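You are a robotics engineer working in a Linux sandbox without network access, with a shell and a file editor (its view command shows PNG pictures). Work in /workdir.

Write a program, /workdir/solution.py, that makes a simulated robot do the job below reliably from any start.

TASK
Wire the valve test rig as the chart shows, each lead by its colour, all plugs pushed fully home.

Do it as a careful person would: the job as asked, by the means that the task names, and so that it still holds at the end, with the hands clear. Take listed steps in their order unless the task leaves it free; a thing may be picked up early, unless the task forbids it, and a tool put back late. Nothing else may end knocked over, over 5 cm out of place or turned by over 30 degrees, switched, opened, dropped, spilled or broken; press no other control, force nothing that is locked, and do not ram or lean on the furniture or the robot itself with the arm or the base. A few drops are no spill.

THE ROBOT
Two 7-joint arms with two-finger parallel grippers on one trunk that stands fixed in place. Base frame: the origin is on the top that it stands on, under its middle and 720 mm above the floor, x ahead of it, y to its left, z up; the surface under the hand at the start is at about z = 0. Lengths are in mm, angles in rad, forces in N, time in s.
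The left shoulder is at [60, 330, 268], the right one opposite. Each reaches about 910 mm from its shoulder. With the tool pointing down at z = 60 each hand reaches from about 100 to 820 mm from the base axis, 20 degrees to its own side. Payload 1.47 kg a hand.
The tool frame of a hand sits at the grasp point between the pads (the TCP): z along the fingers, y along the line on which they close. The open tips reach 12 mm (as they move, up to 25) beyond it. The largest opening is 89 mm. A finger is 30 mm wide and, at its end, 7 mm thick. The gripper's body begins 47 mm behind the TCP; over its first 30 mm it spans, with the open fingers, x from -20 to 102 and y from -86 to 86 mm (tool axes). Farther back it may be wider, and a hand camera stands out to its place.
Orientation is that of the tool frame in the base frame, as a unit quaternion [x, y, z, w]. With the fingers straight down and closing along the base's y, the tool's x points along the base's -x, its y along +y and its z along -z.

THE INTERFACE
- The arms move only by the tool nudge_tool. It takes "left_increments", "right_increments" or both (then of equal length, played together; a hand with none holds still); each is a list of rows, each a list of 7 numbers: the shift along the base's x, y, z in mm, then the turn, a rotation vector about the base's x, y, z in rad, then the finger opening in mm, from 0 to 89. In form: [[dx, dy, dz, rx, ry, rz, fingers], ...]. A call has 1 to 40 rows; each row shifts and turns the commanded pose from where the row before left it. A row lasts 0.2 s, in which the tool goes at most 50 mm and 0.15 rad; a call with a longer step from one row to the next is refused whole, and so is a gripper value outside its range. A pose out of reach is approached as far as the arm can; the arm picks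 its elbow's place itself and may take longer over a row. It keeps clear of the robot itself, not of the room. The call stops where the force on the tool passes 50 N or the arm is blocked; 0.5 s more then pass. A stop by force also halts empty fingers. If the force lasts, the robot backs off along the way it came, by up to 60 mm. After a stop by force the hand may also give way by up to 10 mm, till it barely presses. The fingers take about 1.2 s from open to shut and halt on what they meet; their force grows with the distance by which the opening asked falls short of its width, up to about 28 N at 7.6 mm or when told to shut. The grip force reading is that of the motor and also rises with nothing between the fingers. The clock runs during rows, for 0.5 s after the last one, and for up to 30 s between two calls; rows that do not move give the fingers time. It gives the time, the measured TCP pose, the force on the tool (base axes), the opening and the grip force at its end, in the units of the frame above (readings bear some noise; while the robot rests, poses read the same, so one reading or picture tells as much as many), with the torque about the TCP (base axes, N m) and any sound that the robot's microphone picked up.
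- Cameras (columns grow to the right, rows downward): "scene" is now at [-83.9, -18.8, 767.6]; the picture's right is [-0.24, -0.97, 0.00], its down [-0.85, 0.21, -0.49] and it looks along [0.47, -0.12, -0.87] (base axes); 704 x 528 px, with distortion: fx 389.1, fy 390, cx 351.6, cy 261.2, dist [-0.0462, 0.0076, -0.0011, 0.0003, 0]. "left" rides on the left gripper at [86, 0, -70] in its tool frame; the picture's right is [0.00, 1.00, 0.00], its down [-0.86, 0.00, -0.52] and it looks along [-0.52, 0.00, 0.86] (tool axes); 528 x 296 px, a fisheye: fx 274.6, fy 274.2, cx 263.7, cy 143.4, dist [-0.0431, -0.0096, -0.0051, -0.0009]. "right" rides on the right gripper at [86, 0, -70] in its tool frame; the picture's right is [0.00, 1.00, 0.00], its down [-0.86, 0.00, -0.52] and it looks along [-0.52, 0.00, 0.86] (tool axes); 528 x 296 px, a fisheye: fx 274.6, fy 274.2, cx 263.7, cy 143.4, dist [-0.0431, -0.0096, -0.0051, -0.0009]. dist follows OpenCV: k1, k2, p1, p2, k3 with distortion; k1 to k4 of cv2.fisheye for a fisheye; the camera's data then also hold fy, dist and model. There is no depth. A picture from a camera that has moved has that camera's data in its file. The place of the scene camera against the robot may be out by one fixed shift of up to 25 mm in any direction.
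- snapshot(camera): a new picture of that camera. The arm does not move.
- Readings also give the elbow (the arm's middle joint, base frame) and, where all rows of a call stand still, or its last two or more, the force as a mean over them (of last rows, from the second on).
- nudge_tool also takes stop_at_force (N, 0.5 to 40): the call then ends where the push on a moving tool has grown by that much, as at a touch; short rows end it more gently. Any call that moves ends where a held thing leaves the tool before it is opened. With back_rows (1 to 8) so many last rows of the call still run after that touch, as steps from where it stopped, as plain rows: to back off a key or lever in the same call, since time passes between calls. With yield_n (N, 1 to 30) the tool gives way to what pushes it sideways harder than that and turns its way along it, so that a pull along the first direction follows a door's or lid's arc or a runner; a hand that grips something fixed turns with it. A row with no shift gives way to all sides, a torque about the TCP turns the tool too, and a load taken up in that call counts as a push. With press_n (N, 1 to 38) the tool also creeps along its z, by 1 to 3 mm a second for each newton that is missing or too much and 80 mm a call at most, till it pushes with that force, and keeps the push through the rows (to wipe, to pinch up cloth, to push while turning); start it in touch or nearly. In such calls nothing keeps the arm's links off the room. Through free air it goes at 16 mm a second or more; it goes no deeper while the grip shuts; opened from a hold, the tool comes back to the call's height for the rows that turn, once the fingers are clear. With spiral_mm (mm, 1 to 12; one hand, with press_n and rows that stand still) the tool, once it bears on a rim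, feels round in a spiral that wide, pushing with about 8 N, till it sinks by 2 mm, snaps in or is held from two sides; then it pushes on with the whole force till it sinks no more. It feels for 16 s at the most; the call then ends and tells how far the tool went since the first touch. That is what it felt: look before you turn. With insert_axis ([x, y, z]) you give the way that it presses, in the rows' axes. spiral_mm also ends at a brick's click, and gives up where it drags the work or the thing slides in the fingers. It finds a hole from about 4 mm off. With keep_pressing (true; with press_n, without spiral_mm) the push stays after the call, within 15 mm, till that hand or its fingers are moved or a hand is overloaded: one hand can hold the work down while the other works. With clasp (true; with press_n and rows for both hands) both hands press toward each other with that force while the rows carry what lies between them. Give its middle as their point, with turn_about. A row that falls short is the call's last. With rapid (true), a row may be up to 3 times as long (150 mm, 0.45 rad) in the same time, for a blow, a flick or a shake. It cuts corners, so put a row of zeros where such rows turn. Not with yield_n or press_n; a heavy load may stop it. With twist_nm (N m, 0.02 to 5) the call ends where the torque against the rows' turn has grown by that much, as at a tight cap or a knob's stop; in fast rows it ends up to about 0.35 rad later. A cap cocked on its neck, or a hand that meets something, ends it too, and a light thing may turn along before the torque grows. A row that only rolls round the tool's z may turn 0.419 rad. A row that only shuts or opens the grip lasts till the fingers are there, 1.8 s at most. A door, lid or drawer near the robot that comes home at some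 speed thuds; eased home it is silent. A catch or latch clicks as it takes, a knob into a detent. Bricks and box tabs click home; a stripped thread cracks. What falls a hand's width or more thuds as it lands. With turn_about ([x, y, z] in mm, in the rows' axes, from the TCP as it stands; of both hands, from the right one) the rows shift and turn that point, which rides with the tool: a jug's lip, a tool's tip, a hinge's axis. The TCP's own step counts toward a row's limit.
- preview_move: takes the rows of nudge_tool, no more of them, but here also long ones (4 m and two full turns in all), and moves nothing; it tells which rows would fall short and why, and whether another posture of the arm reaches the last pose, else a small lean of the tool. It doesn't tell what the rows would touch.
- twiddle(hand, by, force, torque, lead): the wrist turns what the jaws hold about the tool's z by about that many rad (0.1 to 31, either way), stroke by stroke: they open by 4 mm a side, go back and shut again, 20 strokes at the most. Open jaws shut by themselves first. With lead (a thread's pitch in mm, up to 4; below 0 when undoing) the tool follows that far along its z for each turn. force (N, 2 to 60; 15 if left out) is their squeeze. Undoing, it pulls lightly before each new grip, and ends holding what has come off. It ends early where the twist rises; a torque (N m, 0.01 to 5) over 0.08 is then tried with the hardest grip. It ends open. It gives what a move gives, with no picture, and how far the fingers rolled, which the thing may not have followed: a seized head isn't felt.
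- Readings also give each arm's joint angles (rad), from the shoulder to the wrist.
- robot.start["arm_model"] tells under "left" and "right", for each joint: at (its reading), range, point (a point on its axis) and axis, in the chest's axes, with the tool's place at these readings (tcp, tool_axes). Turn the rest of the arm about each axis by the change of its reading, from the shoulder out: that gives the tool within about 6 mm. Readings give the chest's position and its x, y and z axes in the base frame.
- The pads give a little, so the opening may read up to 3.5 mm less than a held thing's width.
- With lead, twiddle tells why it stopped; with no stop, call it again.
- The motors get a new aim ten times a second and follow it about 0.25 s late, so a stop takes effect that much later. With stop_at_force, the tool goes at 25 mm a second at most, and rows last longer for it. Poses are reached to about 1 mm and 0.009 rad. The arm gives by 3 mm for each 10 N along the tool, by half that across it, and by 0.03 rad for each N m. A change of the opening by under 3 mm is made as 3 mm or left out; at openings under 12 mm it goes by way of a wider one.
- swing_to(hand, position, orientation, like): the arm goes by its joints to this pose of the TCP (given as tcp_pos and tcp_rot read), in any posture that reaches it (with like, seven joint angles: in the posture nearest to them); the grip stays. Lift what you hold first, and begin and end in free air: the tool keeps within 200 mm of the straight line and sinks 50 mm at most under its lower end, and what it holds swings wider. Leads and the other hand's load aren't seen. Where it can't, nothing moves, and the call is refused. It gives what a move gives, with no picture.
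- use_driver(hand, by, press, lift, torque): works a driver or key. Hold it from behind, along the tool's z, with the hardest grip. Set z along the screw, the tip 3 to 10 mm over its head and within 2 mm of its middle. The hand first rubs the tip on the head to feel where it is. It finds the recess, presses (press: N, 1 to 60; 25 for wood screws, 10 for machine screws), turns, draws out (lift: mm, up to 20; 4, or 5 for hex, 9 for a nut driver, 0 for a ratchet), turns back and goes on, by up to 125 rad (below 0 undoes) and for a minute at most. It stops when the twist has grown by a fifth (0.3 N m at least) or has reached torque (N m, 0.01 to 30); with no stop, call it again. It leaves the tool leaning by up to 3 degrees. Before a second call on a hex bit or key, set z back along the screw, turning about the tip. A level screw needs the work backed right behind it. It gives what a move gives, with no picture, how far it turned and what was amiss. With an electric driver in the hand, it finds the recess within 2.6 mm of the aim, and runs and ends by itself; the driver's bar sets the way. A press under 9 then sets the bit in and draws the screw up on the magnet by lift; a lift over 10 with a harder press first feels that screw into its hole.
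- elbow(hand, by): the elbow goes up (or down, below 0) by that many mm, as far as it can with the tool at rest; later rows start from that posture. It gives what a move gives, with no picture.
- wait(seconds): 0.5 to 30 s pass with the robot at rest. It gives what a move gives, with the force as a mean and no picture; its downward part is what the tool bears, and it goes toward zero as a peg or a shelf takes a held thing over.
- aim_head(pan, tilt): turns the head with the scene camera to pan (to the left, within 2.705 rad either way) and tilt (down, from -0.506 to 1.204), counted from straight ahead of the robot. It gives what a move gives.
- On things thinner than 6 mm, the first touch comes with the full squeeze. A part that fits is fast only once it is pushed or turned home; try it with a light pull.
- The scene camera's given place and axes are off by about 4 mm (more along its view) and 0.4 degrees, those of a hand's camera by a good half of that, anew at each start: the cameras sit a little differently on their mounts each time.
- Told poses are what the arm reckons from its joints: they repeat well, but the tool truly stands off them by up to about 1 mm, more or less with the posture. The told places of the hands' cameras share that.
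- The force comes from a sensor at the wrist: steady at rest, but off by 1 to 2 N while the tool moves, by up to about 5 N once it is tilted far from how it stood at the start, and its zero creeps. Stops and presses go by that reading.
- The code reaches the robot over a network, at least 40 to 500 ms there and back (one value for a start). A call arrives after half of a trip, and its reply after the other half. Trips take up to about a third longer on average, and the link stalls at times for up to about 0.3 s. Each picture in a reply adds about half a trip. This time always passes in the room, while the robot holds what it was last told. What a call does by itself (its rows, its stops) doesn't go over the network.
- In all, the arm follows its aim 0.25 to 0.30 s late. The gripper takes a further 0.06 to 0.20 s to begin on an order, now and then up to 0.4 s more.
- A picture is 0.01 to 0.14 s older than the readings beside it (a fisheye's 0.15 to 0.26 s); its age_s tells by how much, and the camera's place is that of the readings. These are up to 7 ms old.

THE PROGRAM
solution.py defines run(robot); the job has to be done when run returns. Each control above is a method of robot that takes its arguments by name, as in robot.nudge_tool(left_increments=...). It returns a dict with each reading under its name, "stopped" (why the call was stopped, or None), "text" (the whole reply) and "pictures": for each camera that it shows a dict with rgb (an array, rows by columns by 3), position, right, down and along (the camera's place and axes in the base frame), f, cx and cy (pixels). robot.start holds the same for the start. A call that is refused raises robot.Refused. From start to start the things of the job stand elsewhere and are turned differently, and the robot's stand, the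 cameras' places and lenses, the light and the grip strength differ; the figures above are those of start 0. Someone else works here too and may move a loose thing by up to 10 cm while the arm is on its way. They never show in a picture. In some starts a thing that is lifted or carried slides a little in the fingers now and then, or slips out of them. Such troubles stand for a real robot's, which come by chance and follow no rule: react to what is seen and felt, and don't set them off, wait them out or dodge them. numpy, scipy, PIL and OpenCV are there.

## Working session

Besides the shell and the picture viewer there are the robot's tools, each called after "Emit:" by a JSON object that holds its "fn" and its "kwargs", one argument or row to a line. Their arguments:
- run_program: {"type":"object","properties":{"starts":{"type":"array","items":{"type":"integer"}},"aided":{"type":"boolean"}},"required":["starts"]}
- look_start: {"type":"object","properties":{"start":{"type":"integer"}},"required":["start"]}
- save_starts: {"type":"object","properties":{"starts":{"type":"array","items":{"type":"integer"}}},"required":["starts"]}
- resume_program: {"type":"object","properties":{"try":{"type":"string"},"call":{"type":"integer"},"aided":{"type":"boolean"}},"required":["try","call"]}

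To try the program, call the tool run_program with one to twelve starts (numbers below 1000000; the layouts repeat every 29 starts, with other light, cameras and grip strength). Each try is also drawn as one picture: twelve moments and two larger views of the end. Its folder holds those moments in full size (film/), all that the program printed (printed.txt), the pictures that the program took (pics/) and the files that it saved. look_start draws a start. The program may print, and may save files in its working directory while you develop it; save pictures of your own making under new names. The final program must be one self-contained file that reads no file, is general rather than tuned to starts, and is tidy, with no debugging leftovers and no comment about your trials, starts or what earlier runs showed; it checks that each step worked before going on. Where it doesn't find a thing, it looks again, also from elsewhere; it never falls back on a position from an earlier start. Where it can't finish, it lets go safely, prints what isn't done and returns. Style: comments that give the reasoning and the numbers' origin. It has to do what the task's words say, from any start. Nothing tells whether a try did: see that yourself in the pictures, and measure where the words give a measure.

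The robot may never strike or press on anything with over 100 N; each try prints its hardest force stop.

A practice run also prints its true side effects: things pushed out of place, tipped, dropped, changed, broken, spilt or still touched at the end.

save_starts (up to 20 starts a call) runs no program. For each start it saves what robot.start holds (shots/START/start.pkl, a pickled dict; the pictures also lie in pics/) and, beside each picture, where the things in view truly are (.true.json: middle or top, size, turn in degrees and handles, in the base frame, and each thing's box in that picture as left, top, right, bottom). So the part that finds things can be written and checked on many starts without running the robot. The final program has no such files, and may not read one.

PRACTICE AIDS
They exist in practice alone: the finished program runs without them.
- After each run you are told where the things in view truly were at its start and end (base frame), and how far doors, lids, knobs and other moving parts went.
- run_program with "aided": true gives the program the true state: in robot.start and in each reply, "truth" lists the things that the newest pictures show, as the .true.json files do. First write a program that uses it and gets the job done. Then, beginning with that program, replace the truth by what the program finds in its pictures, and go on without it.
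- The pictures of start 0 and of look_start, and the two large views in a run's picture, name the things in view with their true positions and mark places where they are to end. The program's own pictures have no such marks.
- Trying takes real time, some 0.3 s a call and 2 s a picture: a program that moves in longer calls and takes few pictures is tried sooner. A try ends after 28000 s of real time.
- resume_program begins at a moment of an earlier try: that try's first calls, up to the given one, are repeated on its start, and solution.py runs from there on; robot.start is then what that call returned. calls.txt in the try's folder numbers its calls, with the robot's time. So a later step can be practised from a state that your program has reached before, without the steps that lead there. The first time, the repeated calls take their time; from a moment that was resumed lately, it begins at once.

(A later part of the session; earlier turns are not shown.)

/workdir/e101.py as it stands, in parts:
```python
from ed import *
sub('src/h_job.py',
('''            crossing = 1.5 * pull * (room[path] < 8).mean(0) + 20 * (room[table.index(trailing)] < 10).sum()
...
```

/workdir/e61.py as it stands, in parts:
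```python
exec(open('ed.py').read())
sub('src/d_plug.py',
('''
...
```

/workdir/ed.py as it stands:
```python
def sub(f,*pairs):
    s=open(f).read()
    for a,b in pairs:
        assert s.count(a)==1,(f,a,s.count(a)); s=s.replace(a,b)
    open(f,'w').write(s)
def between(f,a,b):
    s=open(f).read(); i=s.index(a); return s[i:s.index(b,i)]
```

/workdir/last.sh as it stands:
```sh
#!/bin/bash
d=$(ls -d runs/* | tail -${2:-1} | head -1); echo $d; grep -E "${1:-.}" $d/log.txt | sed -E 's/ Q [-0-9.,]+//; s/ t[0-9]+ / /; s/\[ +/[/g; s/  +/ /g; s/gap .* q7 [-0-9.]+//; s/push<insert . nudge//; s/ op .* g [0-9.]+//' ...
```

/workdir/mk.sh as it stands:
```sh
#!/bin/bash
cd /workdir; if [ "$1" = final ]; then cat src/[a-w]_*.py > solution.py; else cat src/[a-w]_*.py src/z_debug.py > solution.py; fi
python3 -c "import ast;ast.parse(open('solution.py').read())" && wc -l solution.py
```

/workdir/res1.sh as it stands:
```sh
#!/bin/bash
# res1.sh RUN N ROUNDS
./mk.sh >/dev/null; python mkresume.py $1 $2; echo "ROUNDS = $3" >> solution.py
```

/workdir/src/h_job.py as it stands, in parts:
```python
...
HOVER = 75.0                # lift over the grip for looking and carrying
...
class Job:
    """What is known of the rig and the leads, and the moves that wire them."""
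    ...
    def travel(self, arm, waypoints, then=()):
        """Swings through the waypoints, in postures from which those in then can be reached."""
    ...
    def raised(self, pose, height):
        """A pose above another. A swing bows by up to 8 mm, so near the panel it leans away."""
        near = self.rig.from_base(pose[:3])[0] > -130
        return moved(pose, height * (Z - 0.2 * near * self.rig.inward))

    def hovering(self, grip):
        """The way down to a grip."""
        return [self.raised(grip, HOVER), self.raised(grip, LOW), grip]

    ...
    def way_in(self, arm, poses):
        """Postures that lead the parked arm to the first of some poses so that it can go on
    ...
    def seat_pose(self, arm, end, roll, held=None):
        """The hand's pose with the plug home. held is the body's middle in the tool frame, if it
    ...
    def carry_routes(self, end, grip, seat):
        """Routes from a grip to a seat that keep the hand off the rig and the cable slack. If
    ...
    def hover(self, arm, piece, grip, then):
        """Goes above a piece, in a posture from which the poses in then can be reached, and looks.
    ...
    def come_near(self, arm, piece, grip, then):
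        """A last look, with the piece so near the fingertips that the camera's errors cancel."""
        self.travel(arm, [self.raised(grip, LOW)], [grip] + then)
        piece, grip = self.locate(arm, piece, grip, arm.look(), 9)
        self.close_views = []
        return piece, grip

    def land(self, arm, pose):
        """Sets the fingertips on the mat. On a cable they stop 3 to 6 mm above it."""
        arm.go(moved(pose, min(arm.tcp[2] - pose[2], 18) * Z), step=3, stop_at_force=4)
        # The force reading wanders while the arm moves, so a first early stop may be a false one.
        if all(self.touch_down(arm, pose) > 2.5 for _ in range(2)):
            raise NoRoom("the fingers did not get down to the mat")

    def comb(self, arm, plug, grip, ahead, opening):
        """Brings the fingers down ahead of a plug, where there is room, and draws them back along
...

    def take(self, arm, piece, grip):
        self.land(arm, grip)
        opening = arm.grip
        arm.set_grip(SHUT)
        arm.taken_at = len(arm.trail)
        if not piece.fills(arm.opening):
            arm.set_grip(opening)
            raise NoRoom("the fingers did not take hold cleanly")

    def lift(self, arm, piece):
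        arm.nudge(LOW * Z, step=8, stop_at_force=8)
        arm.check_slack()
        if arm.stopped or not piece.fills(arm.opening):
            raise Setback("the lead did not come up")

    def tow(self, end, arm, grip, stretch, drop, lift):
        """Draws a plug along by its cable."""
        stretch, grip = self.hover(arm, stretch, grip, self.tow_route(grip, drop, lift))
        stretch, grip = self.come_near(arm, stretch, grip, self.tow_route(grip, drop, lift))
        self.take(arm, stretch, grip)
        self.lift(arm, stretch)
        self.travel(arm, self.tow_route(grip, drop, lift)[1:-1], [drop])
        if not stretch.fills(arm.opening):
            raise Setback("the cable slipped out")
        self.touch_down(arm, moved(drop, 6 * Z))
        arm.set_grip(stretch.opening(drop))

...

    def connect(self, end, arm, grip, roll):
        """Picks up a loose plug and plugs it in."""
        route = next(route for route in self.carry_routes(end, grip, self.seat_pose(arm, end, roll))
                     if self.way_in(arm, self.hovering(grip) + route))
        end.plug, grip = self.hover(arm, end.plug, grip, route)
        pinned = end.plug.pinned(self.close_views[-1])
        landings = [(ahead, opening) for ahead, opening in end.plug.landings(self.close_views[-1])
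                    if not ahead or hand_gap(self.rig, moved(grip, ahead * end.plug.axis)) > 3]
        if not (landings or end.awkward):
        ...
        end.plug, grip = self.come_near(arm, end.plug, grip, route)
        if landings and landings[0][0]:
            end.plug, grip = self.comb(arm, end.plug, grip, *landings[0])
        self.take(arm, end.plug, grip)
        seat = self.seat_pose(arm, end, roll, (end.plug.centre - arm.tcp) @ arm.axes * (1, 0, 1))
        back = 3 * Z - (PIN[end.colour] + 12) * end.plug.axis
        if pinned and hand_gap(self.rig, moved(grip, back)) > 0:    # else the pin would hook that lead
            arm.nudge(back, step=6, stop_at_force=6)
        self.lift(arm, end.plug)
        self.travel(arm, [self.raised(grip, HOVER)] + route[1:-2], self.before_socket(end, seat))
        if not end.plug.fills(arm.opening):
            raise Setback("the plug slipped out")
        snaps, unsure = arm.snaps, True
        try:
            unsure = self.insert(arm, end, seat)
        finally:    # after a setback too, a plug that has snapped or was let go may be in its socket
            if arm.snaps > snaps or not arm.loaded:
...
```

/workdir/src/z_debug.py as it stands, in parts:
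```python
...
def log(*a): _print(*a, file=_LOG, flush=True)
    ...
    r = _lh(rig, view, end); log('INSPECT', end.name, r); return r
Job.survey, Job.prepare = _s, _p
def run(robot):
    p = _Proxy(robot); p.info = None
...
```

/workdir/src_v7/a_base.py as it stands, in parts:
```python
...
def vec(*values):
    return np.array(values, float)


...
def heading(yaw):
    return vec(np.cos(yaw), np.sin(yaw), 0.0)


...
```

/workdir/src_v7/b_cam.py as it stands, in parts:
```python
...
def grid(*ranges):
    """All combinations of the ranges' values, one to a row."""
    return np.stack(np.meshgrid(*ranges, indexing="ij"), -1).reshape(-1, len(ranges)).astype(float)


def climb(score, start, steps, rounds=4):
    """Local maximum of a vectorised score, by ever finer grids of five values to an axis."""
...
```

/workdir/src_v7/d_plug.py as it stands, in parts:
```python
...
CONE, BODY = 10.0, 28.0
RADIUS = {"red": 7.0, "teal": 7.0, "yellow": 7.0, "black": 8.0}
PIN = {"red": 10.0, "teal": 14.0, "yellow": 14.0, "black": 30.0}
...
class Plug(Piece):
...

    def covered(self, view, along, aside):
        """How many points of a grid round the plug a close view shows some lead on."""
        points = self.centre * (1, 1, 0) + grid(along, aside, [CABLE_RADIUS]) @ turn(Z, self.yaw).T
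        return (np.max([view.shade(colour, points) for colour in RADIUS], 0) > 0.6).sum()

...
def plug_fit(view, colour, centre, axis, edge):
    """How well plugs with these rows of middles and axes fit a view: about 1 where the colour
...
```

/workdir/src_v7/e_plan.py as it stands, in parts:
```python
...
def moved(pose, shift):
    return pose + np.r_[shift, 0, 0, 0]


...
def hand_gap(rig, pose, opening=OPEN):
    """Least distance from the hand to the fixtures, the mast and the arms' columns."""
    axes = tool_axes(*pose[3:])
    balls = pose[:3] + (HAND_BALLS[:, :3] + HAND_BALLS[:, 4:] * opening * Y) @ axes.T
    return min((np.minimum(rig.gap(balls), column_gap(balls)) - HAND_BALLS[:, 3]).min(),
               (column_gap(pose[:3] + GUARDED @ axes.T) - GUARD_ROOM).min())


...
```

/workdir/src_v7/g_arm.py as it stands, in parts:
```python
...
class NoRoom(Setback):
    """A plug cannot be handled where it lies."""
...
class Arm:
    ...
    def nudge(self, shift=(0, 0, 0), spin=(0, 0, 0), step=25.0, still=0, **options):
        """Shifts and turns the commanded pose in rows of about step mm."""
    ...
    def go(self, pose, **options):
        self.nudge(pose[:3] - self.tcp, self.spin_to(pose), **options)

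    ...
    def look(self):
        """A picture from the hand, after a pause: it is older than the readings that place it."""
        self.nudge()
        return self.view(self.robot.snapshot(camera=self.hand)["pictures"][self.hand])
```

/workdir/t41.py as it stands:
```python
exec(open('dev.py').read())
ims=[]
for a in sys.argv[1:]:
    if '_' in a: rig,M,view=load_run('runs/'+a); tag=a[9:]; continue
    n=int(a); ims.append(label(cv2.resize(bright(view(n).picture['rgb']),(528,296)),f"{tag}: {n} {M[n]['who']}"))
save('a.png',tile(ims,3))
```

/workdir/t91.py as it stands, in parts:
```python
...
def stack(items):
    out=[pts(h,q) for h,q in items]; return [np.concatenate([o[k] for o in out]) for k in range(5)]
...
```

```bash
cd /workdir && cp -r src src_v8 && python - <<'E'
from ed import sub, between
sub('src/d_plug.py',
('''    def covered(self, view, along, aside):
''','''    def stance(self, views):
        """The same plug as close views from several sides give it. If its cable lies over a
        hanging lead, it stands nose down, on its front rim or on its pin, which is 4 mm thick."""
        def placed(x, y, yaw, pitch):
            sine, cosine = np.sin(pitch), np.cos(pitch)
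            z = BODY / 2 * abs(sine) + np.maximum(RADIUS[self.colour] * cosine,
                                                  PIN[self.colour] * sine + 2 * cosine)
            return np.stack([x, y, z], -1), np.stack([np.cos(yaw) * cosine, np.sin(yaw) * cosine,
                                                      -sine], -1)

        def fit(edge):
            return lambda places: np.mean([plug_fit(view, self.colour, *placed(*places.T), edge)
                                           for view in views], 0)

        shifts = np.arange(-18, 19, 3)
        places = np.r_[self.centre[:2], self.yaw, 0] + grid(
            shifts, shifts, np.arange(-0.75, 0.8, 0.25), np.arange(0, 1, 0.15))
        best, score = climb(fit(1.2), places[fit(2.6)(places).argmax()], (1.2, 1.2, 0.1, 0.06))
        return Plug(self.colour, *placed(*best), score)

    def covered(self, view, along, aside):
'''))
old=between('src/h_job.py','    def connect(self, end, arm, grip, roll):','        self.lift(arm, end.plug)')
sub('src/h_job.py',
(old,'''    def pick_up(self, end, arm, grip, route):
        """Takes hold of a plug that lies on the mat below the hand, and tells the grip."""
        pinned = end.plug.pinned(self.close_views[-1])
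        landings = [(ahead, opening) for ahead, opening in end.plug.landings(self.close_views[-1])
                    if not ahead or hand_gap(self.rig, moved(grip, ahead * end.plug.axis)) > 3]
        if not (landings or end.awkward):
            raise NoRoom("no room for the fingers")
        end.plug, grip = self.come_near(arm, end.plug, grip, route)
        if landings and landings[0][0]:
            end.plug, grip = self.comb(arm, end.plug, grip, *landings[0])
        self.land(arm, grip)
        self.take(arm, end.plug)
        back = -(PIN[end.colour] + 12) * end.plug.axis
        if pinned and hand_gap(self.rig, moved(grip, back + 3 * Z)) > 0:    # or the pin hooks that lead
            start = arm.tcp
            arm.nudge(back + 3 * Z, step=6, stop_at_force=6)
            end.plug.centre = end.plug.centre + arm.tcp - start
        return grip

    def view_round(self, arm, plug, grip, then):
        """Looks at a plug below the hand from both sides as well, and tells how it stands."""
        views = self.close_views[-1:]
        for yaw in grip[3] + vec(0.9, -0.9):
            aside = Plug(plug.colour, plug.centre, heading(yaw)).grip(yaw, grip[4])
            with suppress(Setback):
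                self.travel(arm, [self.raised(aside, HOVER)], self.hovering(grip) + then)
                views.append(arm.look())
        self.travel(arm, [self.raised(grip, HOVER)], self.hovering(grip)[1:] + then)
        return plug.stance(views) if len(views) > 1 else plug

    def pick_up_propped(self, end, arm, grip, plug):
        """Takes hold of a plug that stands nose down, and presses it level on the mat. It turns
        between the pads, about the middle of their touch, 5 mm behind its own."""
        pivot, axis, radius = plug.centre - 5 * plug.axis, heading(plug.yaw), RADIUS[end.colour]
        end.plug = Plug(end.colour, np.r_[pivot[:2], radius] + 5 * axis, axis)
        grip, self.close_views = end.plug.grip(*grip[3:5]), []
        if hand_gap(self.rig, grip) < 0:
            raise NoRoom("no room for the fingers")
        arm.go(self.raised(grip, HOVER - 20), step=12)
        arm.go(moved(grip, (pivot[2] - radius + 1.5) * Z), step=5, stop_at_force=4)
        self.take(arm, end.plug)
        arm.go(moved(grip, -6 * Z), step=2, stop_at_force=18)
        return grip

    def connect(self, end, arm, grip, roll):
        """Picks up a loose plug and plugs it in."""
        route = next(route for route in self.carry_routes(end, grip, self.seat_pose(arm, end, roll))
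                     if self.way_in(arm, self.hovering(grip) + route))
        end.plug, grip = self.hover(arm, end.plug, grip, route)
        # One that fits poorly has a lead across it, or does not lie flat.
        plug = end.plug if end.plug.fit > 0.72 else self.view_round(arm, end.plug, grip, route)
        if plug.centre[2] > RADIUS[end.colour] + 3:
            grip = self.pick_up_propped(end, arm, grip, plug)
        else:
            grip = self.pick_up(end, arm, grip, route)
        seat = self.seat_pose(arm, end, roll, (end.plug.centre - arm.tcp) @ arm.axes * (1, 0, 1))
'''),
('''    def take(self, arm, piece, grip):
        self.land(arm, grip)
        opening''','''    def take(self, arm, piece):
        opening'''),
('''        self.take(arm, stretch, grip)
''','''        self.land(arm, grip)
        self.take(arm, stretch)
'''))
sub('src/z_debug.py',
('''Job.survey, Job.prepare = _s, _p
''','''_st = Plug.stance
def _stance(plug, views):
    r = _st(plug, views); log('STANCE', len(views), plug.centre, round(np.degrees(plug.yaw)), '%.2f' % plug.fit, '->', r.centre, round(np.degrees(r.yaw)), 'pitch', round(np.degrees(np.arcsin(-r.axis[2]))), '%.2f' % r.fit); return r
Plug.stance = _stance
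Job.survey, Job.prepare = _s, _p
'''))
E
cat mkresume.py; grep -E "^SURVEY|^DO" runs/043_start167/log.txt | grep -B1 "connect.*VALVE B DRIVE" | cut -c1-170;  grep -E "^SURVEY|^DO" runs/043_start196/log.txt | grep -B1 "connect.*VALVE B DRIVE" | cut -c1-170; head -3 runs/045_start181/calls.txt; sed -n 788,795p runs/045_start181/calls.txt; wc -l runs/045_start181/calls.txt
```

```text
import pickle,sys
st=pickle.load(open(f'runs/{sys.argv[1]}/meta.pkl','rb'))['states'][int(sys.argv[2])]
open('solution.py','a').write(f"\nRESUME = {pickle.dumps(st)!r}\n")
SURVEY 476 LIGHT:(-59,145,-73|0.71) VBDRIVE:(-141,-257,-112|0.87) LIGHTPOWER:(-51,496,91|0.85) VAHEAT:(-58,381,96|0.96) VADRIVE:(-234,279,116|0.82) CAMERATRIGGER:(-85,-32
DO 481 connect right VALVE B DRIVE socket [ 424.2 -265.1   40. ] aim [0.8 0.1 0.2] [-136.4 -247.1   27.8 -112.1   14.     0. ]
--
SURVEY 895 VBDRIVE:(-140,-267,-99|0.85) HEATA:(-140,37,-125|0.91)
DO 900 connect right VALVE B DRIVE socket [ 424.2 -265.1   40. ] aim [ 2.   0.5 -0.4] [-138.  -256.6   27.8  -99.3   14.     0. ]
--
SURVEY 1010 VBDRIVE:(-178,-274,-40|0.83)
DO 1015 connect right VALVE B DRIVE socket [ 424.2 -265.1   40. ] aim [ 2.   0.6 -0.7] [-186.2 -267.    27.8  -40.    14.     0. ]
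SURVEY 664 VBDRIVE:(-145,-258,-114|0.75) LIGHTPOWER:(-101,351,69|0.87) CAMERATRIGGER:(-85,-327,-87|0.76)
DO 669 connect right VALVE B DRIVE socket [ 423.4 -265.7   40. ] aim [ 1.2  0.5 -0.2] [-140.2 -247.6   27.8 -113.6   14.     0. ]
1 1.7 s swing_to
2 4.1 s swing_to
3 5.4 s aim_head
788 946.9 s swing_to
789 947.9 s swing_to
790 949.4 s swing_to
791 950.9 s swing_to
792 950.9 s snapshot
793 951.8 s nudge_tool
794 951.9 s snapshot
795 952.7 s nudge_tool
986 runs/045_start181/calls.txt
```

```bash
cd /workdir && python - <<'E'
from ed import sub, between
sub('src/h_job.py',
('''        pinned = end.plug.pinned(self.close_views[-1])
        landings''','''        landings'''),
('''        self.take(arm, end.plug)
        back = -(PIN[end.colour] + 12) * end.plug.axis
        if pinned and hand_gap(self.rig, moved(grip, back + 3 * Z)) > 0:    # or the pin hooks that lead
            start = arm.tcp
            arm.nudge(back + 3 * Z, step=6, stop_at_force=6)
            end.plug.centre = end.plug.centre + arm.tcp - start
        return grip
''','''        self.take(arm, end.plug)
        return grip
'''),
('''        if plug.centre[2] > RADIUS[end.colour] + 3:
            grip = self.pick_up_propped(end, arm, grip, plug)
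        else:
            grip = self.pick_up(end, arm, grip, route)
        seat = self.seat_pose(arm, end, roll, (end.plug.centre - arm.tcp) @ arm.axes * (1, 0, 1))
''','''        if plug.centre[2] > RADIUS[end.colour] + 3:
            pinned, grip = False, self.pick_up_propped(end, arm, grip, plug)
        else:
            pinned, grip = end.plug.pinned(self.close_views[-1]), self.pick_up(end, arm, grip, route)
        seat = self.seat_pose(arm, end, roll, (end.plug.centre - arm.tcp) @ arm.axes * (1, 0, 1))
        back = 3 * Z - (PIN[end.colour] + 12) * end.plug.axis
        if pinned and hand_gap(self.rig, moved(grip, back)) > 0:    # else the pin would hook that lead
            arm.nudge(back, step=6, stop_at_force=6)
'''))
E
./res1.sh 045_start181 39 2
```

```text
(no output)
```

Emit:
{"fn": "resume_program", "kwargs": {
  "try": "045_start181",
  "call": 830
}}

```text
start 181: the program ran to its end; ended at 1136 s after 114 calls; force stops 0; side effects: none; picture: runs/046_start181/film.png
truly, at the start (base frame, mm): black lead middle [247.0, -372.0, 3.0]; black plug middle [225.0, -184.0, 8.0], turned 16.0 degrees; black plug middle [268.0, -559.0, 8.0], turned 49.0 degrees; black lead middle [117.0, 74.0, 3.0]; black plug middle [99.0, -113.0, 8.0], turned 159.0 degrees; black plug middle [133.0, 262.0, 8.0], turned 166.0 degrees; red lead middle [327.0, 49.0, 3.0]; red plug middle [319.0, -129.0, 7.0], turned 172.0 degrees; red plug middle [333.0, 227.0, 7.0], turned 163.0 degrees; red lead middle [196.0, -249.0, 3.0]; red plug middle [213.0, -72.0, 7.0], turned 48.0 degrees; red plug middle [178.0, -427.0, 7.0], turned 35.0 degrees; teal lead middle [196.0, 25.0, 3.0]; teal plug middle [141.0, -148.0, 7.0], turned 0.0 degrees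; teal plug middle [250.0, 197.0, 7.0], turned 157.0 degrees; yellow lead middle [286.0, -267.0, 3.0]
truly, at the end (base frame, mm): black lead middle [270.0, -294.0, 23.0]; black plug middle [369.0, -205.0, 40.0], turned -87.0 degrees; black plug middle [369.0, -365.0, 40.0], turned -91.0 degrees; black lead middle [276.0, -9.0, 29.0]; black plug middle [369.0, -115.0, 40.0], turned -94.0 degrees; black plug middle [369.0, 90.0, 40.0], turned -89.0 degrees; red lead middle [288.0, 33.0, 24.0]; red plug middle [359.0, -25.0, 40.0], turned -89.0 degrees; red plug middle [359.0, 45.0, 40.0], turned -143.0 degrees; red lead middle [269.0, -248.0, 26.0]; red plug middle [359.0, -160.0, 40.0], turned -87.0 degrees; red plug middle [359.0, -320.0, 40.0], turned -97.0 degrees; teal lead middle [291.0, 53.0, 19.0]; teal plug middle [361.0, -70.0, 40.0], turned -97.0 degrees; teal plug middle [361.0, 177.0, 40.0], turned -87.0 degrees; yellow lead middle [295.0, -341.0, 28.0]
All twelve plugs are home.
```

```bash
cd /workdir && ./last.sh "." | sed -n 2,62p; grep -E "snap " runs/046_start181/log.txt | head
```

```text
RIG [374.2 -137.8 0. ] -0.04297183463481172 [10.5 -9.1 -16.7] [array([4.6, -0.7, 4. ]), array([0.8, -1.5, -1.9])]
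1 scene_view<survey snap scene
2 survey<work l nudge [0. 0. 0.] -> [280. 274. 449.7] [11.6 -0.1 20.3] F [0.3 1.1 -0.9] M [-13 5 2]  
3 survey<work snap left
4 survey<work r nudge [0. 0. 0.] -> [279.5 -525.8 450.3] [-67.6 0. 20. ] F [0.3 -0.1 -0.1] M [-1 6 0]  
5 survey<work snap right
SURVEY 0 HEATA:(-137,87,166|0.83)
DO 5 connect right HEAT A socket [374.3 -25.3 40. ] aim [1.4 0.7 -0.5] [-127.7 85.2 27.1 -193.6 10. 0. ]
6 approach<hover r swing -> [359. -326.1 416.7] [-103.3 -9. 10.3] F [0.2 0.1 -0.1] M [-4 4 0]  
7 approach<hover r swing -> [328.7 -142.8 322.8] [-146.2 -10.9 -2. ] F [0. 0.1 -0.4] M [-2 1 -1]  
8 approach<hover r swing -> [231.1 -52.8 189.6] [166.2 0.1 -10. ] F [0. 0.1 -0.1] M [-4 2 -2]  
9 approach<hover r swing -> [231.6 -52.6 146.1] [166.4 0. -10. ] F [0. 0.2 -0.3] M [-5 2 -1]  
10 approach<hover r swing -> [231.4 -52.5 101.9] [166.4 0. -10. ] F [0.1 0. -0.2] M [-1 3 -2]  
11 hover<connect r nudge [0. 0. 0.] -> [231.6 -52.4 102.3] [166.4 -0.1 -10.1] F [0.1 0.1 -0.3] M [-3 3 -2]  
12 hover<connect snap right
13 travel<view_round r swing -> [233.6 -48.4 102.3] [-173.6 -0.1 -10. ] F [0.1 0.1 -0.2] M [-3 4 -2]  
14 travel<view_round r swing -> [235.9 -44.2 102.6] [-154. -0.1 -10. ] F [0.3 0.3 0. ] M [-4 5 -1]  
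15 travel<view_round r swing -> [238.3 -40.1 102.4] [-133.8 -0.2 -10.1] F [-0.1 0.1 -0.2] M [-2 1 -1]  
16 travel<view_round r swing -> [239.9 -36.6 101.5] [-113.9 -0.2 -10.3] F [-0.1 0.2 -0.3] M [-4 0 0]  
17 view_round<connect r nudge [0. 0. 0.] -> [240. -36.7 101.6] [-114.3 -0.2 -10.1] F [0. 0.3 -0.3] M [-6 1 0]  
18 view_round<connect snap right
19 travel<view_round r swing -> [240.3 -39.8 102. ] [-140.1 -0.3 -10.3] F [-0.1 0.4 -0.2] M [-7 1 -1]  
20 travel<view_round r swing -> [241.3 -43.7 101.8] [-165.9 -0.1 -10. ] F [0.1 0.2 -0.2] M [-4 4 -2]  
21 travel<view_round r swing -> [242.9 -46.9 102.3] [168.4 0. -10.3] F [-0.2 0.1 -0.2] M [-3 -1 -2]  
22 travel<view_round r swing -> [243.3 -50.8 102.2] [142.5 -0.1 -9.8] F [-0.1 0. -0.3] M [-2 0 -1]  
23 view_round<connect r nudge [0. 0. 0.] -> [243.3 -50.6 102.4] [142.7 -0.1 -9.8] F [0. 0. -0.4] M [-2 3 -1]  
24 view_round<connect snap right
25 travel<view_round r swing -> [238.6 -47.8 102.2] [160. -0.2 -9.8] F [-0.1 0.1 -0.3] M [-2 1 -1]  
26 travel<view_round r swing -> [234.2 -45.6 102.1] [177.2 -0.2 -9.8] F [0. 0. -0.2] M [-2 2 -1]  
27 travel<view_round r swing -> [229.8 -42.8 102.2] [-165.4 0.2 -9.9] F [-0.1 0.4 -0.5] M [-8 3 -1]  
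STANCE 3 [236.2 -45.1 7. ] -166 0.57 -> [236.3 -47.8 14.2] -179 pitch 31 0.81
28 pick_up_propped<connect r nudge [3.8 -4.8 -20.1] -> [233.5 -47.8 82. ] [-178.8 -0.3 -10.3] F [-0.2 0. -0.1] M [-4 1 -1]  
29 pick_up_propped<connect r nudge stop [11.1 0.2 -43.6] -> [244.5 -48.1 38.8] [-178.7 0.2 -10. ] F [0. -0.2 -0.2] M [0 3 -2]  
30 take<pick_up_propped r nudge [0. 0. 0.] -> [244.5 -48.1 38.8] [-178.7 0.2 -10. ] F [-0.2 0.2 -0.2] M [-4 0 -1]  
31 pick_up_propped<connect r nudge stop [0.1 0.5 -17.7] -> [247.6 -46.2 29.4] [-178.8 0.1 -9.8] F [-0.3 -0.1 0.4] M [-2 -3 -2]  stopped in row 9 (righ
32 lift<connect r nudge stop [0. 0. 25.] -> [247.9 -46.2 53.8] [-178.8 0.1 -9.8] F [-0.1 0. -0.3] M [-2 2 -3]  
33 travel<connect r swing -> [244.6 -53.7 63.7] [-178.8 1.7 -9.8] F [0.1 0.3 -0.2] M [-2 2 0]  
34 travel<connect r swing -> [238.4 -53.3 80.1] [-178.8 1.7 -9.8] F [-0.1 0.3 -0.6] M [-1 1 0]  
35 travel<connect r swing -> [229.3 -48. 102.3] [-178.9 -0.1 -10.2] F [0.1 0.3 -0.6] M [-2 3 -1]  
36 travel<connect r swing -> [242.6 -45.4 101.5] [-158.1 0. -10.1] F [-0.1 -0.2 -0.2] M [0 0 -2]  
37 travel<connect r swing -> [254.8 -43.1 100.2] [-137.6 -0.1 -10.1] F [0. 0. -0.1] M [-5 0 -2]  
38 travel<connect r swing -> [266.8 -40.3 99.5] [-116.9 0.3 -10.1] F [0. 0. -0.2] M [-3 2 -1]  
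39 travel<connect r swing -> [278.9 -38.3 98.1] [-96.9 0. -10. ] F [-0.2 -0.2 0.1] M [1 -3 0]  
40 travel<connect r swing -> [290.4 -34.9 97.6] [-72.4 -0.2 -10.1] F [0. 0.1 -0.1] M [-3 1 0]  
41 travel<connect r swing -> [300.9 -31.7 96.2] [-48.3 0. -10.2] F [-0.5 -0.2 0. ] M [1 -5 3]  
42 travel<connect r swing -> [313.1 -27.8 95.5] [-24.2 0. -9.9] F [0.2 0.3 -0.4] M [-4 1 0]  
43 travel<connect r swing -> [324.3 -24.3 94.7] [-0.3 0. -10. ] F [0.6 0.5 0. ] M [-4 4 0]  
44 travel<connect r swing -> [326.5 -24. 94.6] [-0.2 0. -10.3] F [0. 0.1 -0.4] M [-2 -1 1]  
45 insert<connect r nudge [-1.9 -0.5 -32.7] -> [324.4 -25. 61.9] [0.3 -0.1 -9.8] F [0.2 0. -0.1] M [-1 2 2]  
46 insert<connect r nudge stop [9.2 0.5 -0. ] -> [334.2 -24.9 61.9] [-0.2 -0.1 -9.8] F [0. 0.1 -0.1] M [-2 0 3]  
47 insert<connect r nudge [1.9 0.4 -0. ] -> [336.1 -24.9 61.9] [-0.2 0.4 -10.3] F [0.1 0.1 -0.1] M [-2 2 1]  
48  [5. -0. 0.] -> [341.1 -24.1 61.8] [-0.1 -0.1 -9.8] F [0.1 0. -0.4] M [-1 1 2]  
49  [2.7 -0. -0.1] -> [343.2 -25.1 61.8] [-0.3 -0.3 -9.8] F [-1.5 -2.3 1.9] M [-7 -3 -6]  
50  [2.7 -0.7 0.6] -> [344.3 -25.6 61.9] [0.4 0.1 -10.1] F [-3.7 -1.3 0.3] M [-5 7 -3]  
51  [2.7 -0.4 0.1] -> [345.4 -25.5 61.9] [0.3 -0. -10. ] F [-7.3 -1.8 2.1] M [-5 11 -4]  
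52  [2.7 -0.6 0.7] -> [346.8 -25.5 62.4] [0. 0.2 -9.6] F [-9.1 -0.5 2.6] M [-3 11 -1]  
53  [2.7 -0.2 0.8] -> [347.2 -25.5 62. ] [0.2 -0.1 -9.8] F [-13. -0.1 2. ] M [-2 23 1]  
54  [2.7 -0.1 0.6] -> [347.8 -25.4 62.1] [0.3 -0.3 -9.6] F [-16. -0.1 1.6] M [-2 30 1]  
55  [2.7 -0.1 0.5] -> [351. -25.3 62.2] [-0. 0. -9.6] F [-14.8 0.4 0.7] M [1 28 3]  HEARD snap 
56  [2.7 0.1 0.2] -> [351.9 -25.5 62. ] [0.2 0.1 -9.9] F [-17.4 -0.7 2.9] M [-4 46 -1]  
57  [2.7 -0.2 0.9] -> [352. -25.2 62.1] [0.1 -0.4 -9.8] F [-22.3 -0.5 3. ] M [-3 53 0]  
1 scene_view<survey snap scene
3 survey<work snap left
5 survey<work snap right
12 hover<connect snap right
18 view_round<connect snap right
24 view_round<connect snap right
55 t1062 push<insert r nudge [ 2.7 -0.1  0.5] -> [351.  -25.3  62.2] [-0.   0.  -9.6] F [-14.8   0.4   0.7] M [ 1 28  3] op 13.9 g 27.1 gap 100 q4 2.50 q7 -1.90 Q 0.01,0.14,0.81,2.50,-0.50,0.48,-1.90 HEARD snap 
66 scene_view<survey snap scene
68 survey<work snap left
70 survey<work snap right
```

```bash
cd /workdir && grep -E "^(29|30|31|32|33|34|35) " runs/046_start181/log.txt | cut -c1-330; python t41.py 046_start181 12 18 24
```

```text
29 t1031 pick_up_propped<connect r nudge stop [ 11.1   0.2 -43.6] -> [244.5 -48.1  38.8] [-178.7    0.2  -10. ] F [ 0.  -0.2 -0.2] M [ 0  3 -2] op 23.6 g 0.0 gap 71 q4 2.63 q7 0.81 Q -0.27,0.08,1.19,2.63,0.10,0.59,0.81  
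30 t1032 take<pick_up_propped r nudge [0. 0. 0.] -> [244.5 -48.1  38.8] [-178.7    0.2  -10. ] F [-0.2  0.2 -0.2] M [-4  0 -1] op 13.9 g 28.0 gap 71 q4 2.63 q7 0.81 Q -0.27,0.08,1.19,2.63,0.10,0.59,0.81  
31 t1034 pick_up_propped<connect r nudge stop [  0.1   0.5 -17.7] -> [247.6 -46.2  29.4] [-178.8    0.1   -9.8] F [-0.3 -0.1  0.4] M [-2 -3 -2] op 13.9 g 27.7 gap 75 q4 2.62 q7 0.92 Q -0.25,0.17,1.14,2.62,-0.05,0.56,0.92  stopped in row 9 (right hand): the force on the tool changed by as much as was asked; the 
32 t1036 lift<connect r nudge stop [ 0.  0. 25.] -> [247.9 -46.2  53.8] [-178.8    0.1   -9.8] F [-0.1  0.  -0.3] M [-2  2 -3] op 13.9 g 27.7 gap 71 q4 2.61 q7 0.69 Q -0.35,-0.03,1.28,2.61,0.26,0.66,0.69  
33 t1037 travel<connect r swing  -> [244.6 -53.7  63.7] [-178.8    1.7   -9.8] F [ 0.1  0.3 -0.2] M [-2  2  0] op 13.9 g 28.1 gap 80 q4 2.61 q7 0.65 Q -0.20,-0.11,1.15,2.61,0.33,0.74,0.65  
34 t1038 travel<connect r swing  -> [238.4 -53.3  80.1] [-178.8    1.7   -9.8] F [-0.1  0.3 -0.6] M [-1  1  0] op 13.9 g 27.5 gap 84 q4 2.60 q7 0.59 Q -0.14,-0.22,1.10,2.60,0.43,0.82,0.59  
35 t1039 travel<connect r swing  -> [229.3 -48.  102.3] [-178.9   -0.1  -10.2] F [ 0.1  0.3 -0.6] M [-2  3 -1] op 13.9 g 28.0 gap 97 q4 2.60 q7 0.55 Q 0.01,-0.30,0.95,2.60,0.50,0.90,0.55  
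```

View /workdir/v/a.png

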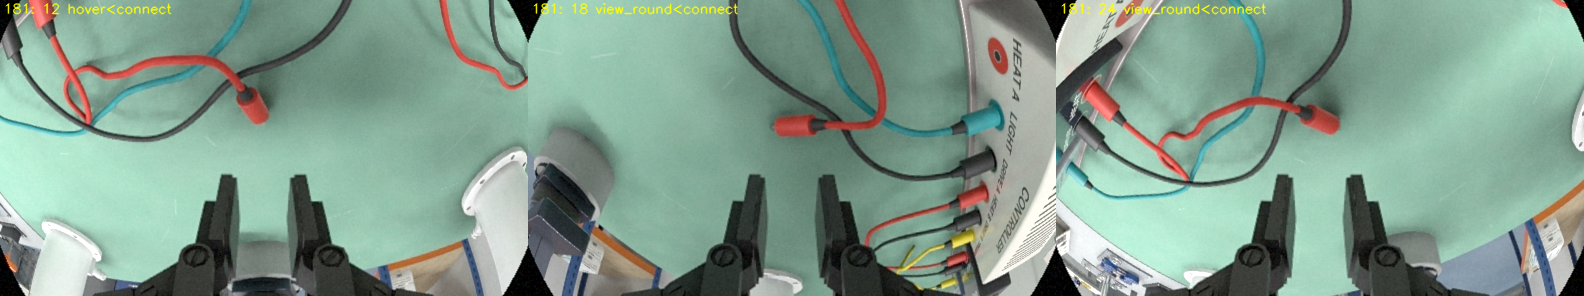

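```bash
cd /workdir && ./res1.sh 043_start196 664 1
```

```text
(no output)
```

Emit:
{"fn": "resume_program", "kwargs": {
  "try": "043_start196",
  "call": 664
}}

```text
start 196: the program ran to its end; ended at 880 s after 66 calls; force stops 0; side effects: none; picture: runs/047_start196/film.png
truly, at the start (base frame, mm): black lead middle [172.0, -187.0, 3.0]; black plug middle [193.0, 2.0, 8.0], turned 0.0 degrees; black plug middle [166.0, -374.0, 8.0], turned 78.0 degrees; black lead middle [167.0, 127.0, 3.0]; black plug middle [150.0, -60.0, 8.0], turned 161.0 degrees; black plug middle [182.0, 316.0, 8.0], turned 167.0 degrees; red lead middle [383.0, 166.0, 3.0]; red plug middle [393.0, -12.0, 7.0], turned 166.0 degrees; red plug middle [370.0, 344.0, 7.0], turned 171.0 degrees; red lead middle [205.0, -270.0, 3.0]; red plug middle [194.0, -92.0, 7.0], turned 63.0 degrees; red plug middle [215.0, -448.0, 7.0], turned 43.0 degrees; teal lead middle [389.0, 283.0, 4.0]; teal plug middle [376.0, 105.0, 7.0], turned 90.0 degrees; teal plug middle [374.0, 463.0, 7.0], turned 179.0 degrees; yellow lead middle [340.0, -195.0, 3.0]
truly, at the end (base frame, mm): black lead middle [320.0, -176.0, 21.0]; black plug middle [419.0, -105.0, 40.0], turned -88.0 degrees; black plug middle [419.0, -265.0, 40.0], turned -90.0 degrees; black lead middle [326.0, 91.0, 28.0]; black plug middle [419.0, -15.0, 40.0], turned 100.0 degrees; black plug middle [419.0, 190.0, 40.0], turned -90.0 degrees; red lead middle [315.0, 124.0, 20.0]; red plug middle [409.0, 74.0, 40.0], turned 126.0 degrees; red plug middle [409.0, 145.0, 40.0], turned -86.0 degrees; red lead middle [325.0, -161.0, 23.0]; red plug middle [409.0, -61.0, 40.0], turned -72.0 degrees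; red plug middle [409.0, -221.0, 39.0], turned 106.0 degrees; teal lead middle [316.0, 149.0, 16.0]; teal plug middle [411.0, 30.0, 40.0], turned 82.0 degrees; teal plug middle [323.0, 321.0, 7.0], turned -20.0 degrees; yellow lead middle [336.0, -208.0, 16.0]
Not known to be home: LIGHT POWER, CAMERA TRIGGER
```

```bash
cd /workdir && ./last.sh "DO|STANCE|propped|PRINT|insert|^[0-9]+ +\[|snap" | cut -c1-150
```

```text
runs/047_start196
1 scene_view<survey snap scene
3 survey<work snap left
5 survey<work snap right
DO 5 connect right VALVE B DRIVE socket [423.4 -265.7 40. ] aim [1.2 0.5 -0.2] [-140.5 -248.2 27.8 -113.6 14. 0. ]
11 hover<connect snap right
15 view_round<connect snap right
22 view_round<connect snap right
STANCE 3 [278.2 -300.9 8. ] -115 0.63 -> [279.9 -297.3 13.3] -114 pitch 15 0.74
25 pick_up_propped<connect r nudge [0.8 3.4 -20.1] -> [283.2 -287.4 82.8] [-114.4 -0.1 -14.1] F [0.7 0.2 -0.1] M [-2 13 -2]  
26 pick_up_propped<connect r nudge stop [1.1 -0. -46.9] -> [284.9 -287.9 35.4] [-114.4 -0.1 -14.1] F [1. -0.3 -0.1] M [4 17 -3]  
27 take<pick_up_propped r nudge [0. 0. 0.] -> [285. -287.9 35.5] [-114.3 0.1 -14.1] F [1.1 0.1 -0.3] M [-3 17 -1]  
28 pick_up_propped<connect r nudge stop [-0.7 0.5 -13.7] -> [285.1 -287.3 29. ] [-114.3 -0.1 -13.7] F [1.2 0.1 -0.1] M [-1 18 -2]  stopped in row 7 (r
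40 insert<connect r nudge [0.6 0.5 -33.8] -> [354.8 -264.5 60.6] [0.2 -0.1 -14. ] F [1.3 -0.2 0. ] M [3 18 1]  
41 insert<connect r nudge stop [8.3 -0.8 0.2] -> [362.7 -265.5 61.3] [-0.4 0.4 -13.9] F [0.7 -0.2 -0.3] M [7 15 1]  
42 insert<connect r nudge [2.9 0.2 -0.5] -> [365.5 -265.3 60.3] [0.1 -0.1 -13.9] F [0.7 0. -0.2] M [4 14 0]  
43  [5. 0. 0.] -> [371. -265.1 60.7] [0.1 -0.1 -14.4] F [0.7 0.1 -0.1] M [3 15 -1]  
44  [2.7 0. 0. ] -> [373.2 -265.3 60.5] [0.1 -0. -13.8] F [0.5 -0.3 -0.4] M [9 12 0]  
45  [2.7 -0.1 -0.1] -> [375.9 -265.3 60.5] [0.1 -0.1 -13.8] F [0.5 -0.1 -0.5] M [7 11 0]  
46  [2.7 -0. -0.1] -> [378.5 -265.2 60.3] [0.1 -0.1 -14.2] F [-1.2 -0.1 -0.3] M [7 18 0]  
47  [2.7 -0. -0. ] -> [380.3 -265.2 60.2] [0. 0.3 -14.1] F [-3.1 0. 0.7] M [0 17 -4]  
48  [2.7 0. 0.3] -> [382.8 -264.9 60.4] [0.1 -0.1 -13.9] F [-2.7 0.4 -0.7] M [4 23 1]  
49  [2.7 0.1 -0.1] -> [385.8 -265. 60.1] [-0. -0.1 -14. ] F [-3.2 -0.1 0.9] M [0 16 -3]  
50  [2.7 -0. 0.3] -> [386.5 -265. 60.5] [-0. -0.1 -13.8] F [-5.1 0.2 0.3] M [-1 19 -2]  
51  [2.7 0.1 0.1] -> [387.8 -265.2 60.3] [-0.1 0.4 -13.7] F [-9.2 -0.4 1.8] M [-1 30 1]  
52  [2.7 -0.1 0.6] -> [388. -265.1 60.2] [0. 0.1 -13.4] F [-13.7 -0.1 2.9] M [4 37 -3]  
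53  [2.7 -0. 0.9] -> [388.3 -265.1 60. ] [0.1 -0.1 -13.6] F [-19. -0.3 6.1] M [3 52 -6]  
54  [2.7 -0.1 1.9] -> [393.7 -265.3 61. ] [0.1 -0.1 -13.8] F [-9.5 0.2 -3.3] M [6 42 2]  
55  [2.7 0.1 -0.9] -> [397.2 -265.3 60.6] [0.2 -0.1 -13.9] F [-9.6 0.7 -0.8] M [2 40 0]  
56  [2.7 0.2 -0.2] -> [399. -265.4 60.6] [0.2 -0.1 -13.9] F [-11.9 0.8 -0.2] M [5 35 3]  HEARD snap 
57  [2.7 0.2 0. ] -> [399.1 -265.4 60.3] [-0.1 0.1 -13.9] F [-18.1 0.2 3.6] M [0 50 7]  
58  [2.7 0.1 1.1] -> [399.2 -265.4 60.3] [0.1 -0.1 -13.8] F [-21.8 0.2 3.9] M [8 54 -1]  
59  [-11.8 -0.5 -3.9] -> [399.1 -265.4 60.2] [0.1 -0.1 -14.2] F [0.4 -0.2 -0.6] M [3 24 1]  
60 insert<connect r nudge [0. 0. 0.] -> [399.4 -265.3 60.3] [0.1 -0.1 -14.2] F [0.9 -0.1 0. ] M [3 14 0]  
PRINT Not known to be home: LIGHT POWER, CAMERA TRIGGER
```

```bash
cd /workdir && ./res1.sh 043_start167 895 1
```

```text
(no output)
```

Emit:
{"fn": "resume_program", "kwargs": {
  "try": "043_start167",
  "call": 895
}}

```text
start 167: the program ran to its end; ended at 1208 s after 47 calls; force stops 0; side effects: none; picture: runs/048_start167/film.png
truly, at the start (base frame, mm): black lead middle [172.0, -187.0, 3.0]; black plug middle [193.0, 2.0, 8.0], turned 0.0 degrees; black plug middle [166.0, -374.0, 8.0], turned 78.0 degrees; black lead middle [167.0, 127.0, 3.0]; black plug middle [150.0, -60.0, 8.0], turned 161.0 degrees; black plug middle [182.0, 316.0, 8.0], turned 167.0 degrees; red lead middle [383.0, 166.0, 3.0]; red plug middle [393.0, -12.0, 7.0], turned 166.0 degrees; red plug middle [370.0, 344.0, 7.0], turned 171.0 degrees; red lead middle [205.0, -270.0, 3.0]; red plug middle [194.0, -92.0, 7.0], turned 63.0 degrees; red plug middle [215.0, -448.0, 7.0], turned 43.0 degrees; teal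 lead middle [389.0, 283.0, 4.0]; teal plug middle [376.0, 105.0, 7.0], turned 90.0 degrees; teal plug middle [374.0, 463.0, 7.0], turned 179.0 degrees; yellow lead middle [340.0, -195.0, 3.0]
truly, at the end (base frame, mm): black lead middle [298.0, -169.0, 23.0]; black plug middle [419.0, -105.0, 40.0], turned -77.0 degrees; black plug middle [282.0, -316.0, 19.0], turned -123.0 degrees; black lead middle [348.0, 93.0, 42.0]; black plug middle [419.0, -15.0, 40.0], turned -91.0 degrees; black plug middle [419.0, 190.0, 40.0], turned -90.0 degrees; red lead middle [335.0, 141.0, 38.0]; red plug middle [408.0, 75.0, 39.0], turned -85.0 degrees; red plug middle [409.0, 145.0, 40.0], turned -91.0 degrees; red lead middle [321.0, -157.0, 28.0]; red plug middle [409.0, -61.0, 40.0], turned -46.0 degrees; red plug middle [409.0, -220.0, 40.0], turned -130.0 degrees; teal lead middle [337.0, 155.0, 28.0]; teal plug middle [410.0, 30.0, 40.0], turned -93.0 degrees; teal plug middle [411.0, 277.0, 40.0], turned -79.0 degrees; yellow lead middle [345.0, -241.0, 22.0]
Not known to be home: VALVE B DRIVE
```

```bash
cd /workdir && ./last.sh "DO|STANCE|propped|PRINT|insert|^[0-9]+ +\[|snap" | cut -c1-150; ./res1.sh 044_start181 41 2
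```

```text
runs/048_start167
1 scene_view<survey snap scene
3 survey<work snap left
5 survey<work snap right
DO 5 connect right HEAT A socket [424.5 74.9 40. ] aim [2. 0.5 -0.4] [-134.7 44.6 27.1 -125.7 10. 0. ]
11 hover<connect snap right
14 come_near<pick_up snap right
28 insert<connect r nudge [1.1 -0. -33.8] -> [378.4 75.2 60.3] [0.3 0.3 -10. ] F [-0.9 -0.7 -0.7] M [9 -14 4]  
29 insert<connect r nudge stop [9.3 0.2 0.5] -> [387.8 75. 61.2] [-0.2 -0.2 -9.9] F [-0.8 -0.3 -0.8] M [3 -11 4]  
30 insert<connect r nudge [2.4 0.4 -0.4] -> [389.7 75.2 61. ] [-0.2 -0.2 -9.9] F [-1. -0.5 -1.1] M [6 -15 4]  
31  [5. -0. 0.] -> [394.7 75.5 61.3] [-0. 0. -10.2] F [-0.7 -0.8 -0.4] M [10 -9 5]  
32  [2.7 -0.1 0.2] -> [396.2 75.5 59.3] [0.1 -0. -9.8] F [-2.8 0.1 -3.8] M [8 9 7]  
33  [2.7 0.2 -0.8] -> [397.1 75.6 59.4] [0.1 -0.1 -9.8] F [-6.5 -1.7 -1.4] M [8 4 3]  
34  [2.7 -0.4 -0.1] -> [398.4 75.6 59.3] [0.2 -0.2 -9.8] F [-9.4 -2.9 -0.1] M [5 6 -2]  
35  [2.7 -0.7 0.3] -> [399. 75.7 59.1] [0. 0.1 -10. ] F [-12.1 -2.6 0.1] M [8 10 1]  
36  [2.7 -0.6 0.4] -> [399.7 75.4 59.2] [0.1 -0. -9.8] F [-14.6 -2.7 0. ] M [6 19 1]  
37  [2.7 -0.7 0.3] -> [403.5 75.4 59.6] [0.2 0.2 -9.9] F [-13.1 -0.3 -1.2] M [9 16 4]  HEARD snap 
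38  [2.7 0.1 -0. ] -> [403.6 75.5 59.7] [0.2 0.1 -9.6] F [-17.8 -2. 1. ] M [9 21 -3]  
39  [2.7 -0.5 0.6] -> [403.5 75.6 59.6] [0.1 -0.1 -9.8] F [-20.2 -1.3 1.5] M [9 31 6]  
40  [-12.8 3.1 -2.3] -> [403.4 75.6 59.5] [0.2 -0.1 -9.9] F [-3.6 -1. -0.5] M [7 4 4]  
41 insert<connect r nudge [0. 0. 0.] -> [403.2 75.5 59.5] [0.1 -0.2 -10.4] F [-1.8 -1.1 -1.3] M [6 -11 4]  
PRINT Not known to be home: VALVE B DRIVE
```

Emit:
{"fn": "resume_program", "kwargs": {
  "try": "044_start181",
  "call": 832
}}

```text
start 181: the program ran to its end; ended at 1117 s after 97 calls; force stops 0; side effects: none; picture: runs/049_start181/film.png
truly, at the start (base frame, mm): black lead middle [247.0, -372.0, 3.0]; black plug middle [225.0, -184.0, 8.0], turned 16.0 degrees; black plug middle [268.0, -559.0, 8.0], turned 49.0 degrees; black lead middle [117.0, 74.0, 3.0]; black plug middle [99.0, -113.0, 8.0], turned 159.0 degrees; black plug middle [133.0, 262.0, 8.0], turned 166.0 degrees; red lead middle [327.0, 49.0, 3.0]; red plug middle [319.0, -129.0, 7.0], turned 172.0 degrees; red plug middle [333.0, 227.0, 7.0], turned 163.0 degrees; red lead middle [196.0, -249.0, 3.0]; red plug middle [213.0, -72.0, 7.0], turned 48.0 degrees; red plug middle [178.0, -427.0, 7.0], turned 35.0 degrees; teal lead middle [196.0, 25.0, 3.0]; teal plug middle [141.0, -148.0, 7.0], turned 0.0 degrees; teal plug middle [250.0, 197.0, 7.0], turned 157.0 degrees; yellow lead middle [286.0, -267.0, 3.0]
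truly, at the end (base frame, mm): black lead middle [270.0, -294.0, 23.0]; black plug middle [369.0, -205.0, 40.0], turned -87.0 degrees; black plug middle [369.0, -365.0, 40.0], turned -91.0 degrees; black lead middle [276.0, -8.0, 28.0]; black plug middle [369.0, -115.0, 40.0], turned -94.0 degrees; black plug middle [369.0, 90.0, 40.0], turned -89.0 degrees; red lead middle [298.0, 42.0, 25.0]; red plug middle [359.0, -25.0, 40.0], turned 90.0 degrees; red plug middle [359.0, 45.0, 40.0], turned -139.0 degrees; red lead middle [269.0, -248.0, 26.0]; red plug middle [359.0, -160.0, 40.0], turned -87.0 degrees; red plug middle [359.0, -320.0, 40.0], turned -97.0 degrees; teal lead middle [288.0, 54.0, 26.0]; teal plug middle [361.0, -70.0, 40.0], turned -94.0 degrees; teal plug middle [361.0, 177.0, 40.0], turned -88.0 degrees; yellow lead middle [295.0, -341.0, 28.0]
All twelve plugs are home.
```

```bash
cd /workdir && ./last.sh "DO|STANCE|propped|PRINT|insert|^[0-9]+ +\[|snap" | cut -c1-150
```

```text
runs/049_start181
1 scene_view<survey snap scene
3 survey<work snap left
5 survey<work snap right
DO 5 connect right HEAT A socket [374.3 -25.3 40. ] aim [1.4 0.7 -0.5] [-155.2 113.8 27.1 -55. 10. 0. ]
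12 hover<connect snap right
16 view_round<connect snap right
23 view_round<connect snap right
STANCE 3 [227.8 -29.8 7. ] -76 0.52 -> [225.5 -30.8 16.2] -63 pitch 37 0.77
26 pick_up_propped<connect r nudge [-3.6 -2.8 -19.7] -> [221.8 -23.4 82.1] [-62.7 -0.3 -10.1] F [-0.1 0.5 -0.5] M [-6 -2 1]  
27 pick_up_propped<connect r nudge stop [0.1 -0.3 -41.3] -> [222.2 -23.9 40.7] [-62.9 -0.1 -10. ] F [-0.1 0. -0.1] M [0 -1 1]  
28 take<pick_up_propped r nudge [0. 0. 0.] -> [222.1 -23.9 40.7] [-62.9 -0.1 -10. ] F [-0.2 -0.2 -0.3] M [0 -2 2]  
29 pick_up_propped<connect r nudge stop [-0.2 0.2 -19.6] -> [220.3 -18.4 30.3] [-62.9 -0.1 -10. ] F [-0.3 0.1 -0.1] M [-2 -4 1]  stopped in row 10 (ri
42 insert<connect r nudge [-4. 0.3 -31.3] -> [322.9 -24.3 63.3] [0.1 0.1 -9.9] F [0. 0. -0.3] M [-1 0 2]  
43 insert<connect r nudge stop [8.4 -0.2 -0.5] -> [331.5 -24.4 62.9] [0. 0.1 -9.9] F [0.1 0.2 -0.2] M [-4 2 1]  
44 insert<connect r nudge [2.3 -0.1 -0.1] -> [333.2 -24.4 62.6] [0. 0.1 -10.4] F [0. -0.1 -0.3] M [0 0 3]  
45  [5. -0. 0.] -> [338.6 -25.2 62.4] [0.1 0.1 -9.9] F [-0.1 0. -0.4] M [-3 -1 2]  
46  [2.7 0. -0. ] -> [340.8 -25.2 62.5] [0.1 0.1 -9.9] F [0.1 0.2 -0.3] M [-6 1 2]  
47  [2.7 0.1 0. ] -> [343.5 -24.6 62.7] [-0. -0.5 -10.4] F [-1.5 -2.5 1.8] M [-8 -1 -5]  
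48  [2.7 -0.7 0.6] -> [344.9 -25.2 63.2] [-0. -0.2 -9.8] F [-3.8 -1.3 0.7] M [-2 6 0]  
49  [2.7 -0.4 0.3] -> [345.9 -25.1 63.1] [0.1 -0.2 -9.8] F [-6.7 -1.9 2.9] M [-5 6 -2]  
50  [2.7 -0.5 1. ] -> [346.9 -25.4 63.2] [0.4 0.1 -9.8] F [-9.7 -0.3 1.8] M [0 10 2]  
51  [2.7 -0.1 0.6] -> [347.3 -25.2 63.2] [0.1 -0. -9.8] F [-14.6 -0.2 2.5] M [-1 21 2]  
52  [2.7 -0. 0.8] -> [347.6 -25.3 63.2] [0.3 -0.1 -9.4] F [-17.9 0.1 1.9] M [-3 27 2]  
53  [2.7 0.1 0.7] -> [348.1 -25.2 63. ] [0.1 -0. -9.6] F [-20.9 0.2 1.6] M [-2 39 3]  
54  [2.7 0.1 0.6] -> [348.6 -25.2 63. ] [0.1 -0.2 -9.8] F [-25.5 -0.4 3.2] M [-4 41 1]  
55  [2.7 -0.1 1.1] -> [348.8 -25.2 63.2] [0.2 -0.2 -9.4] F [-29.2 0.1 1.4] M [-3 49 1]  
56  [-1.9 0.1 -0.4] -> [351.5 -25.4 61.3] [0. 0.3 -12.6] F [-20.5 2.1 -3.8] M [6 43 9]  HEARD snap 
57  [-11.8 0.5 -6.5] -> [351.5 -25.2 61.2] [-0.1 -0.1 -12.7] F [-0.4 -0.2 -0.4] M [1 2 3]  
58 insert<connect r nudge [0. 0. 0.] -> [351.5 -25.2 61.2] [0.4 -0.2 -12.7] F [0.1 0. 0. ] M [1 1 3]  
65 scene_view<survey snap scene
67 survey<work snap left
69 survey<work snap right
DO 69 press right HEAT A socket [374.3 -25.3 40. ] aim [2.4 0.3 -1.5] [-20.6 112.9 58.7 -0. 10. 0. ]
PRINT All twelve plugs are home.
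```

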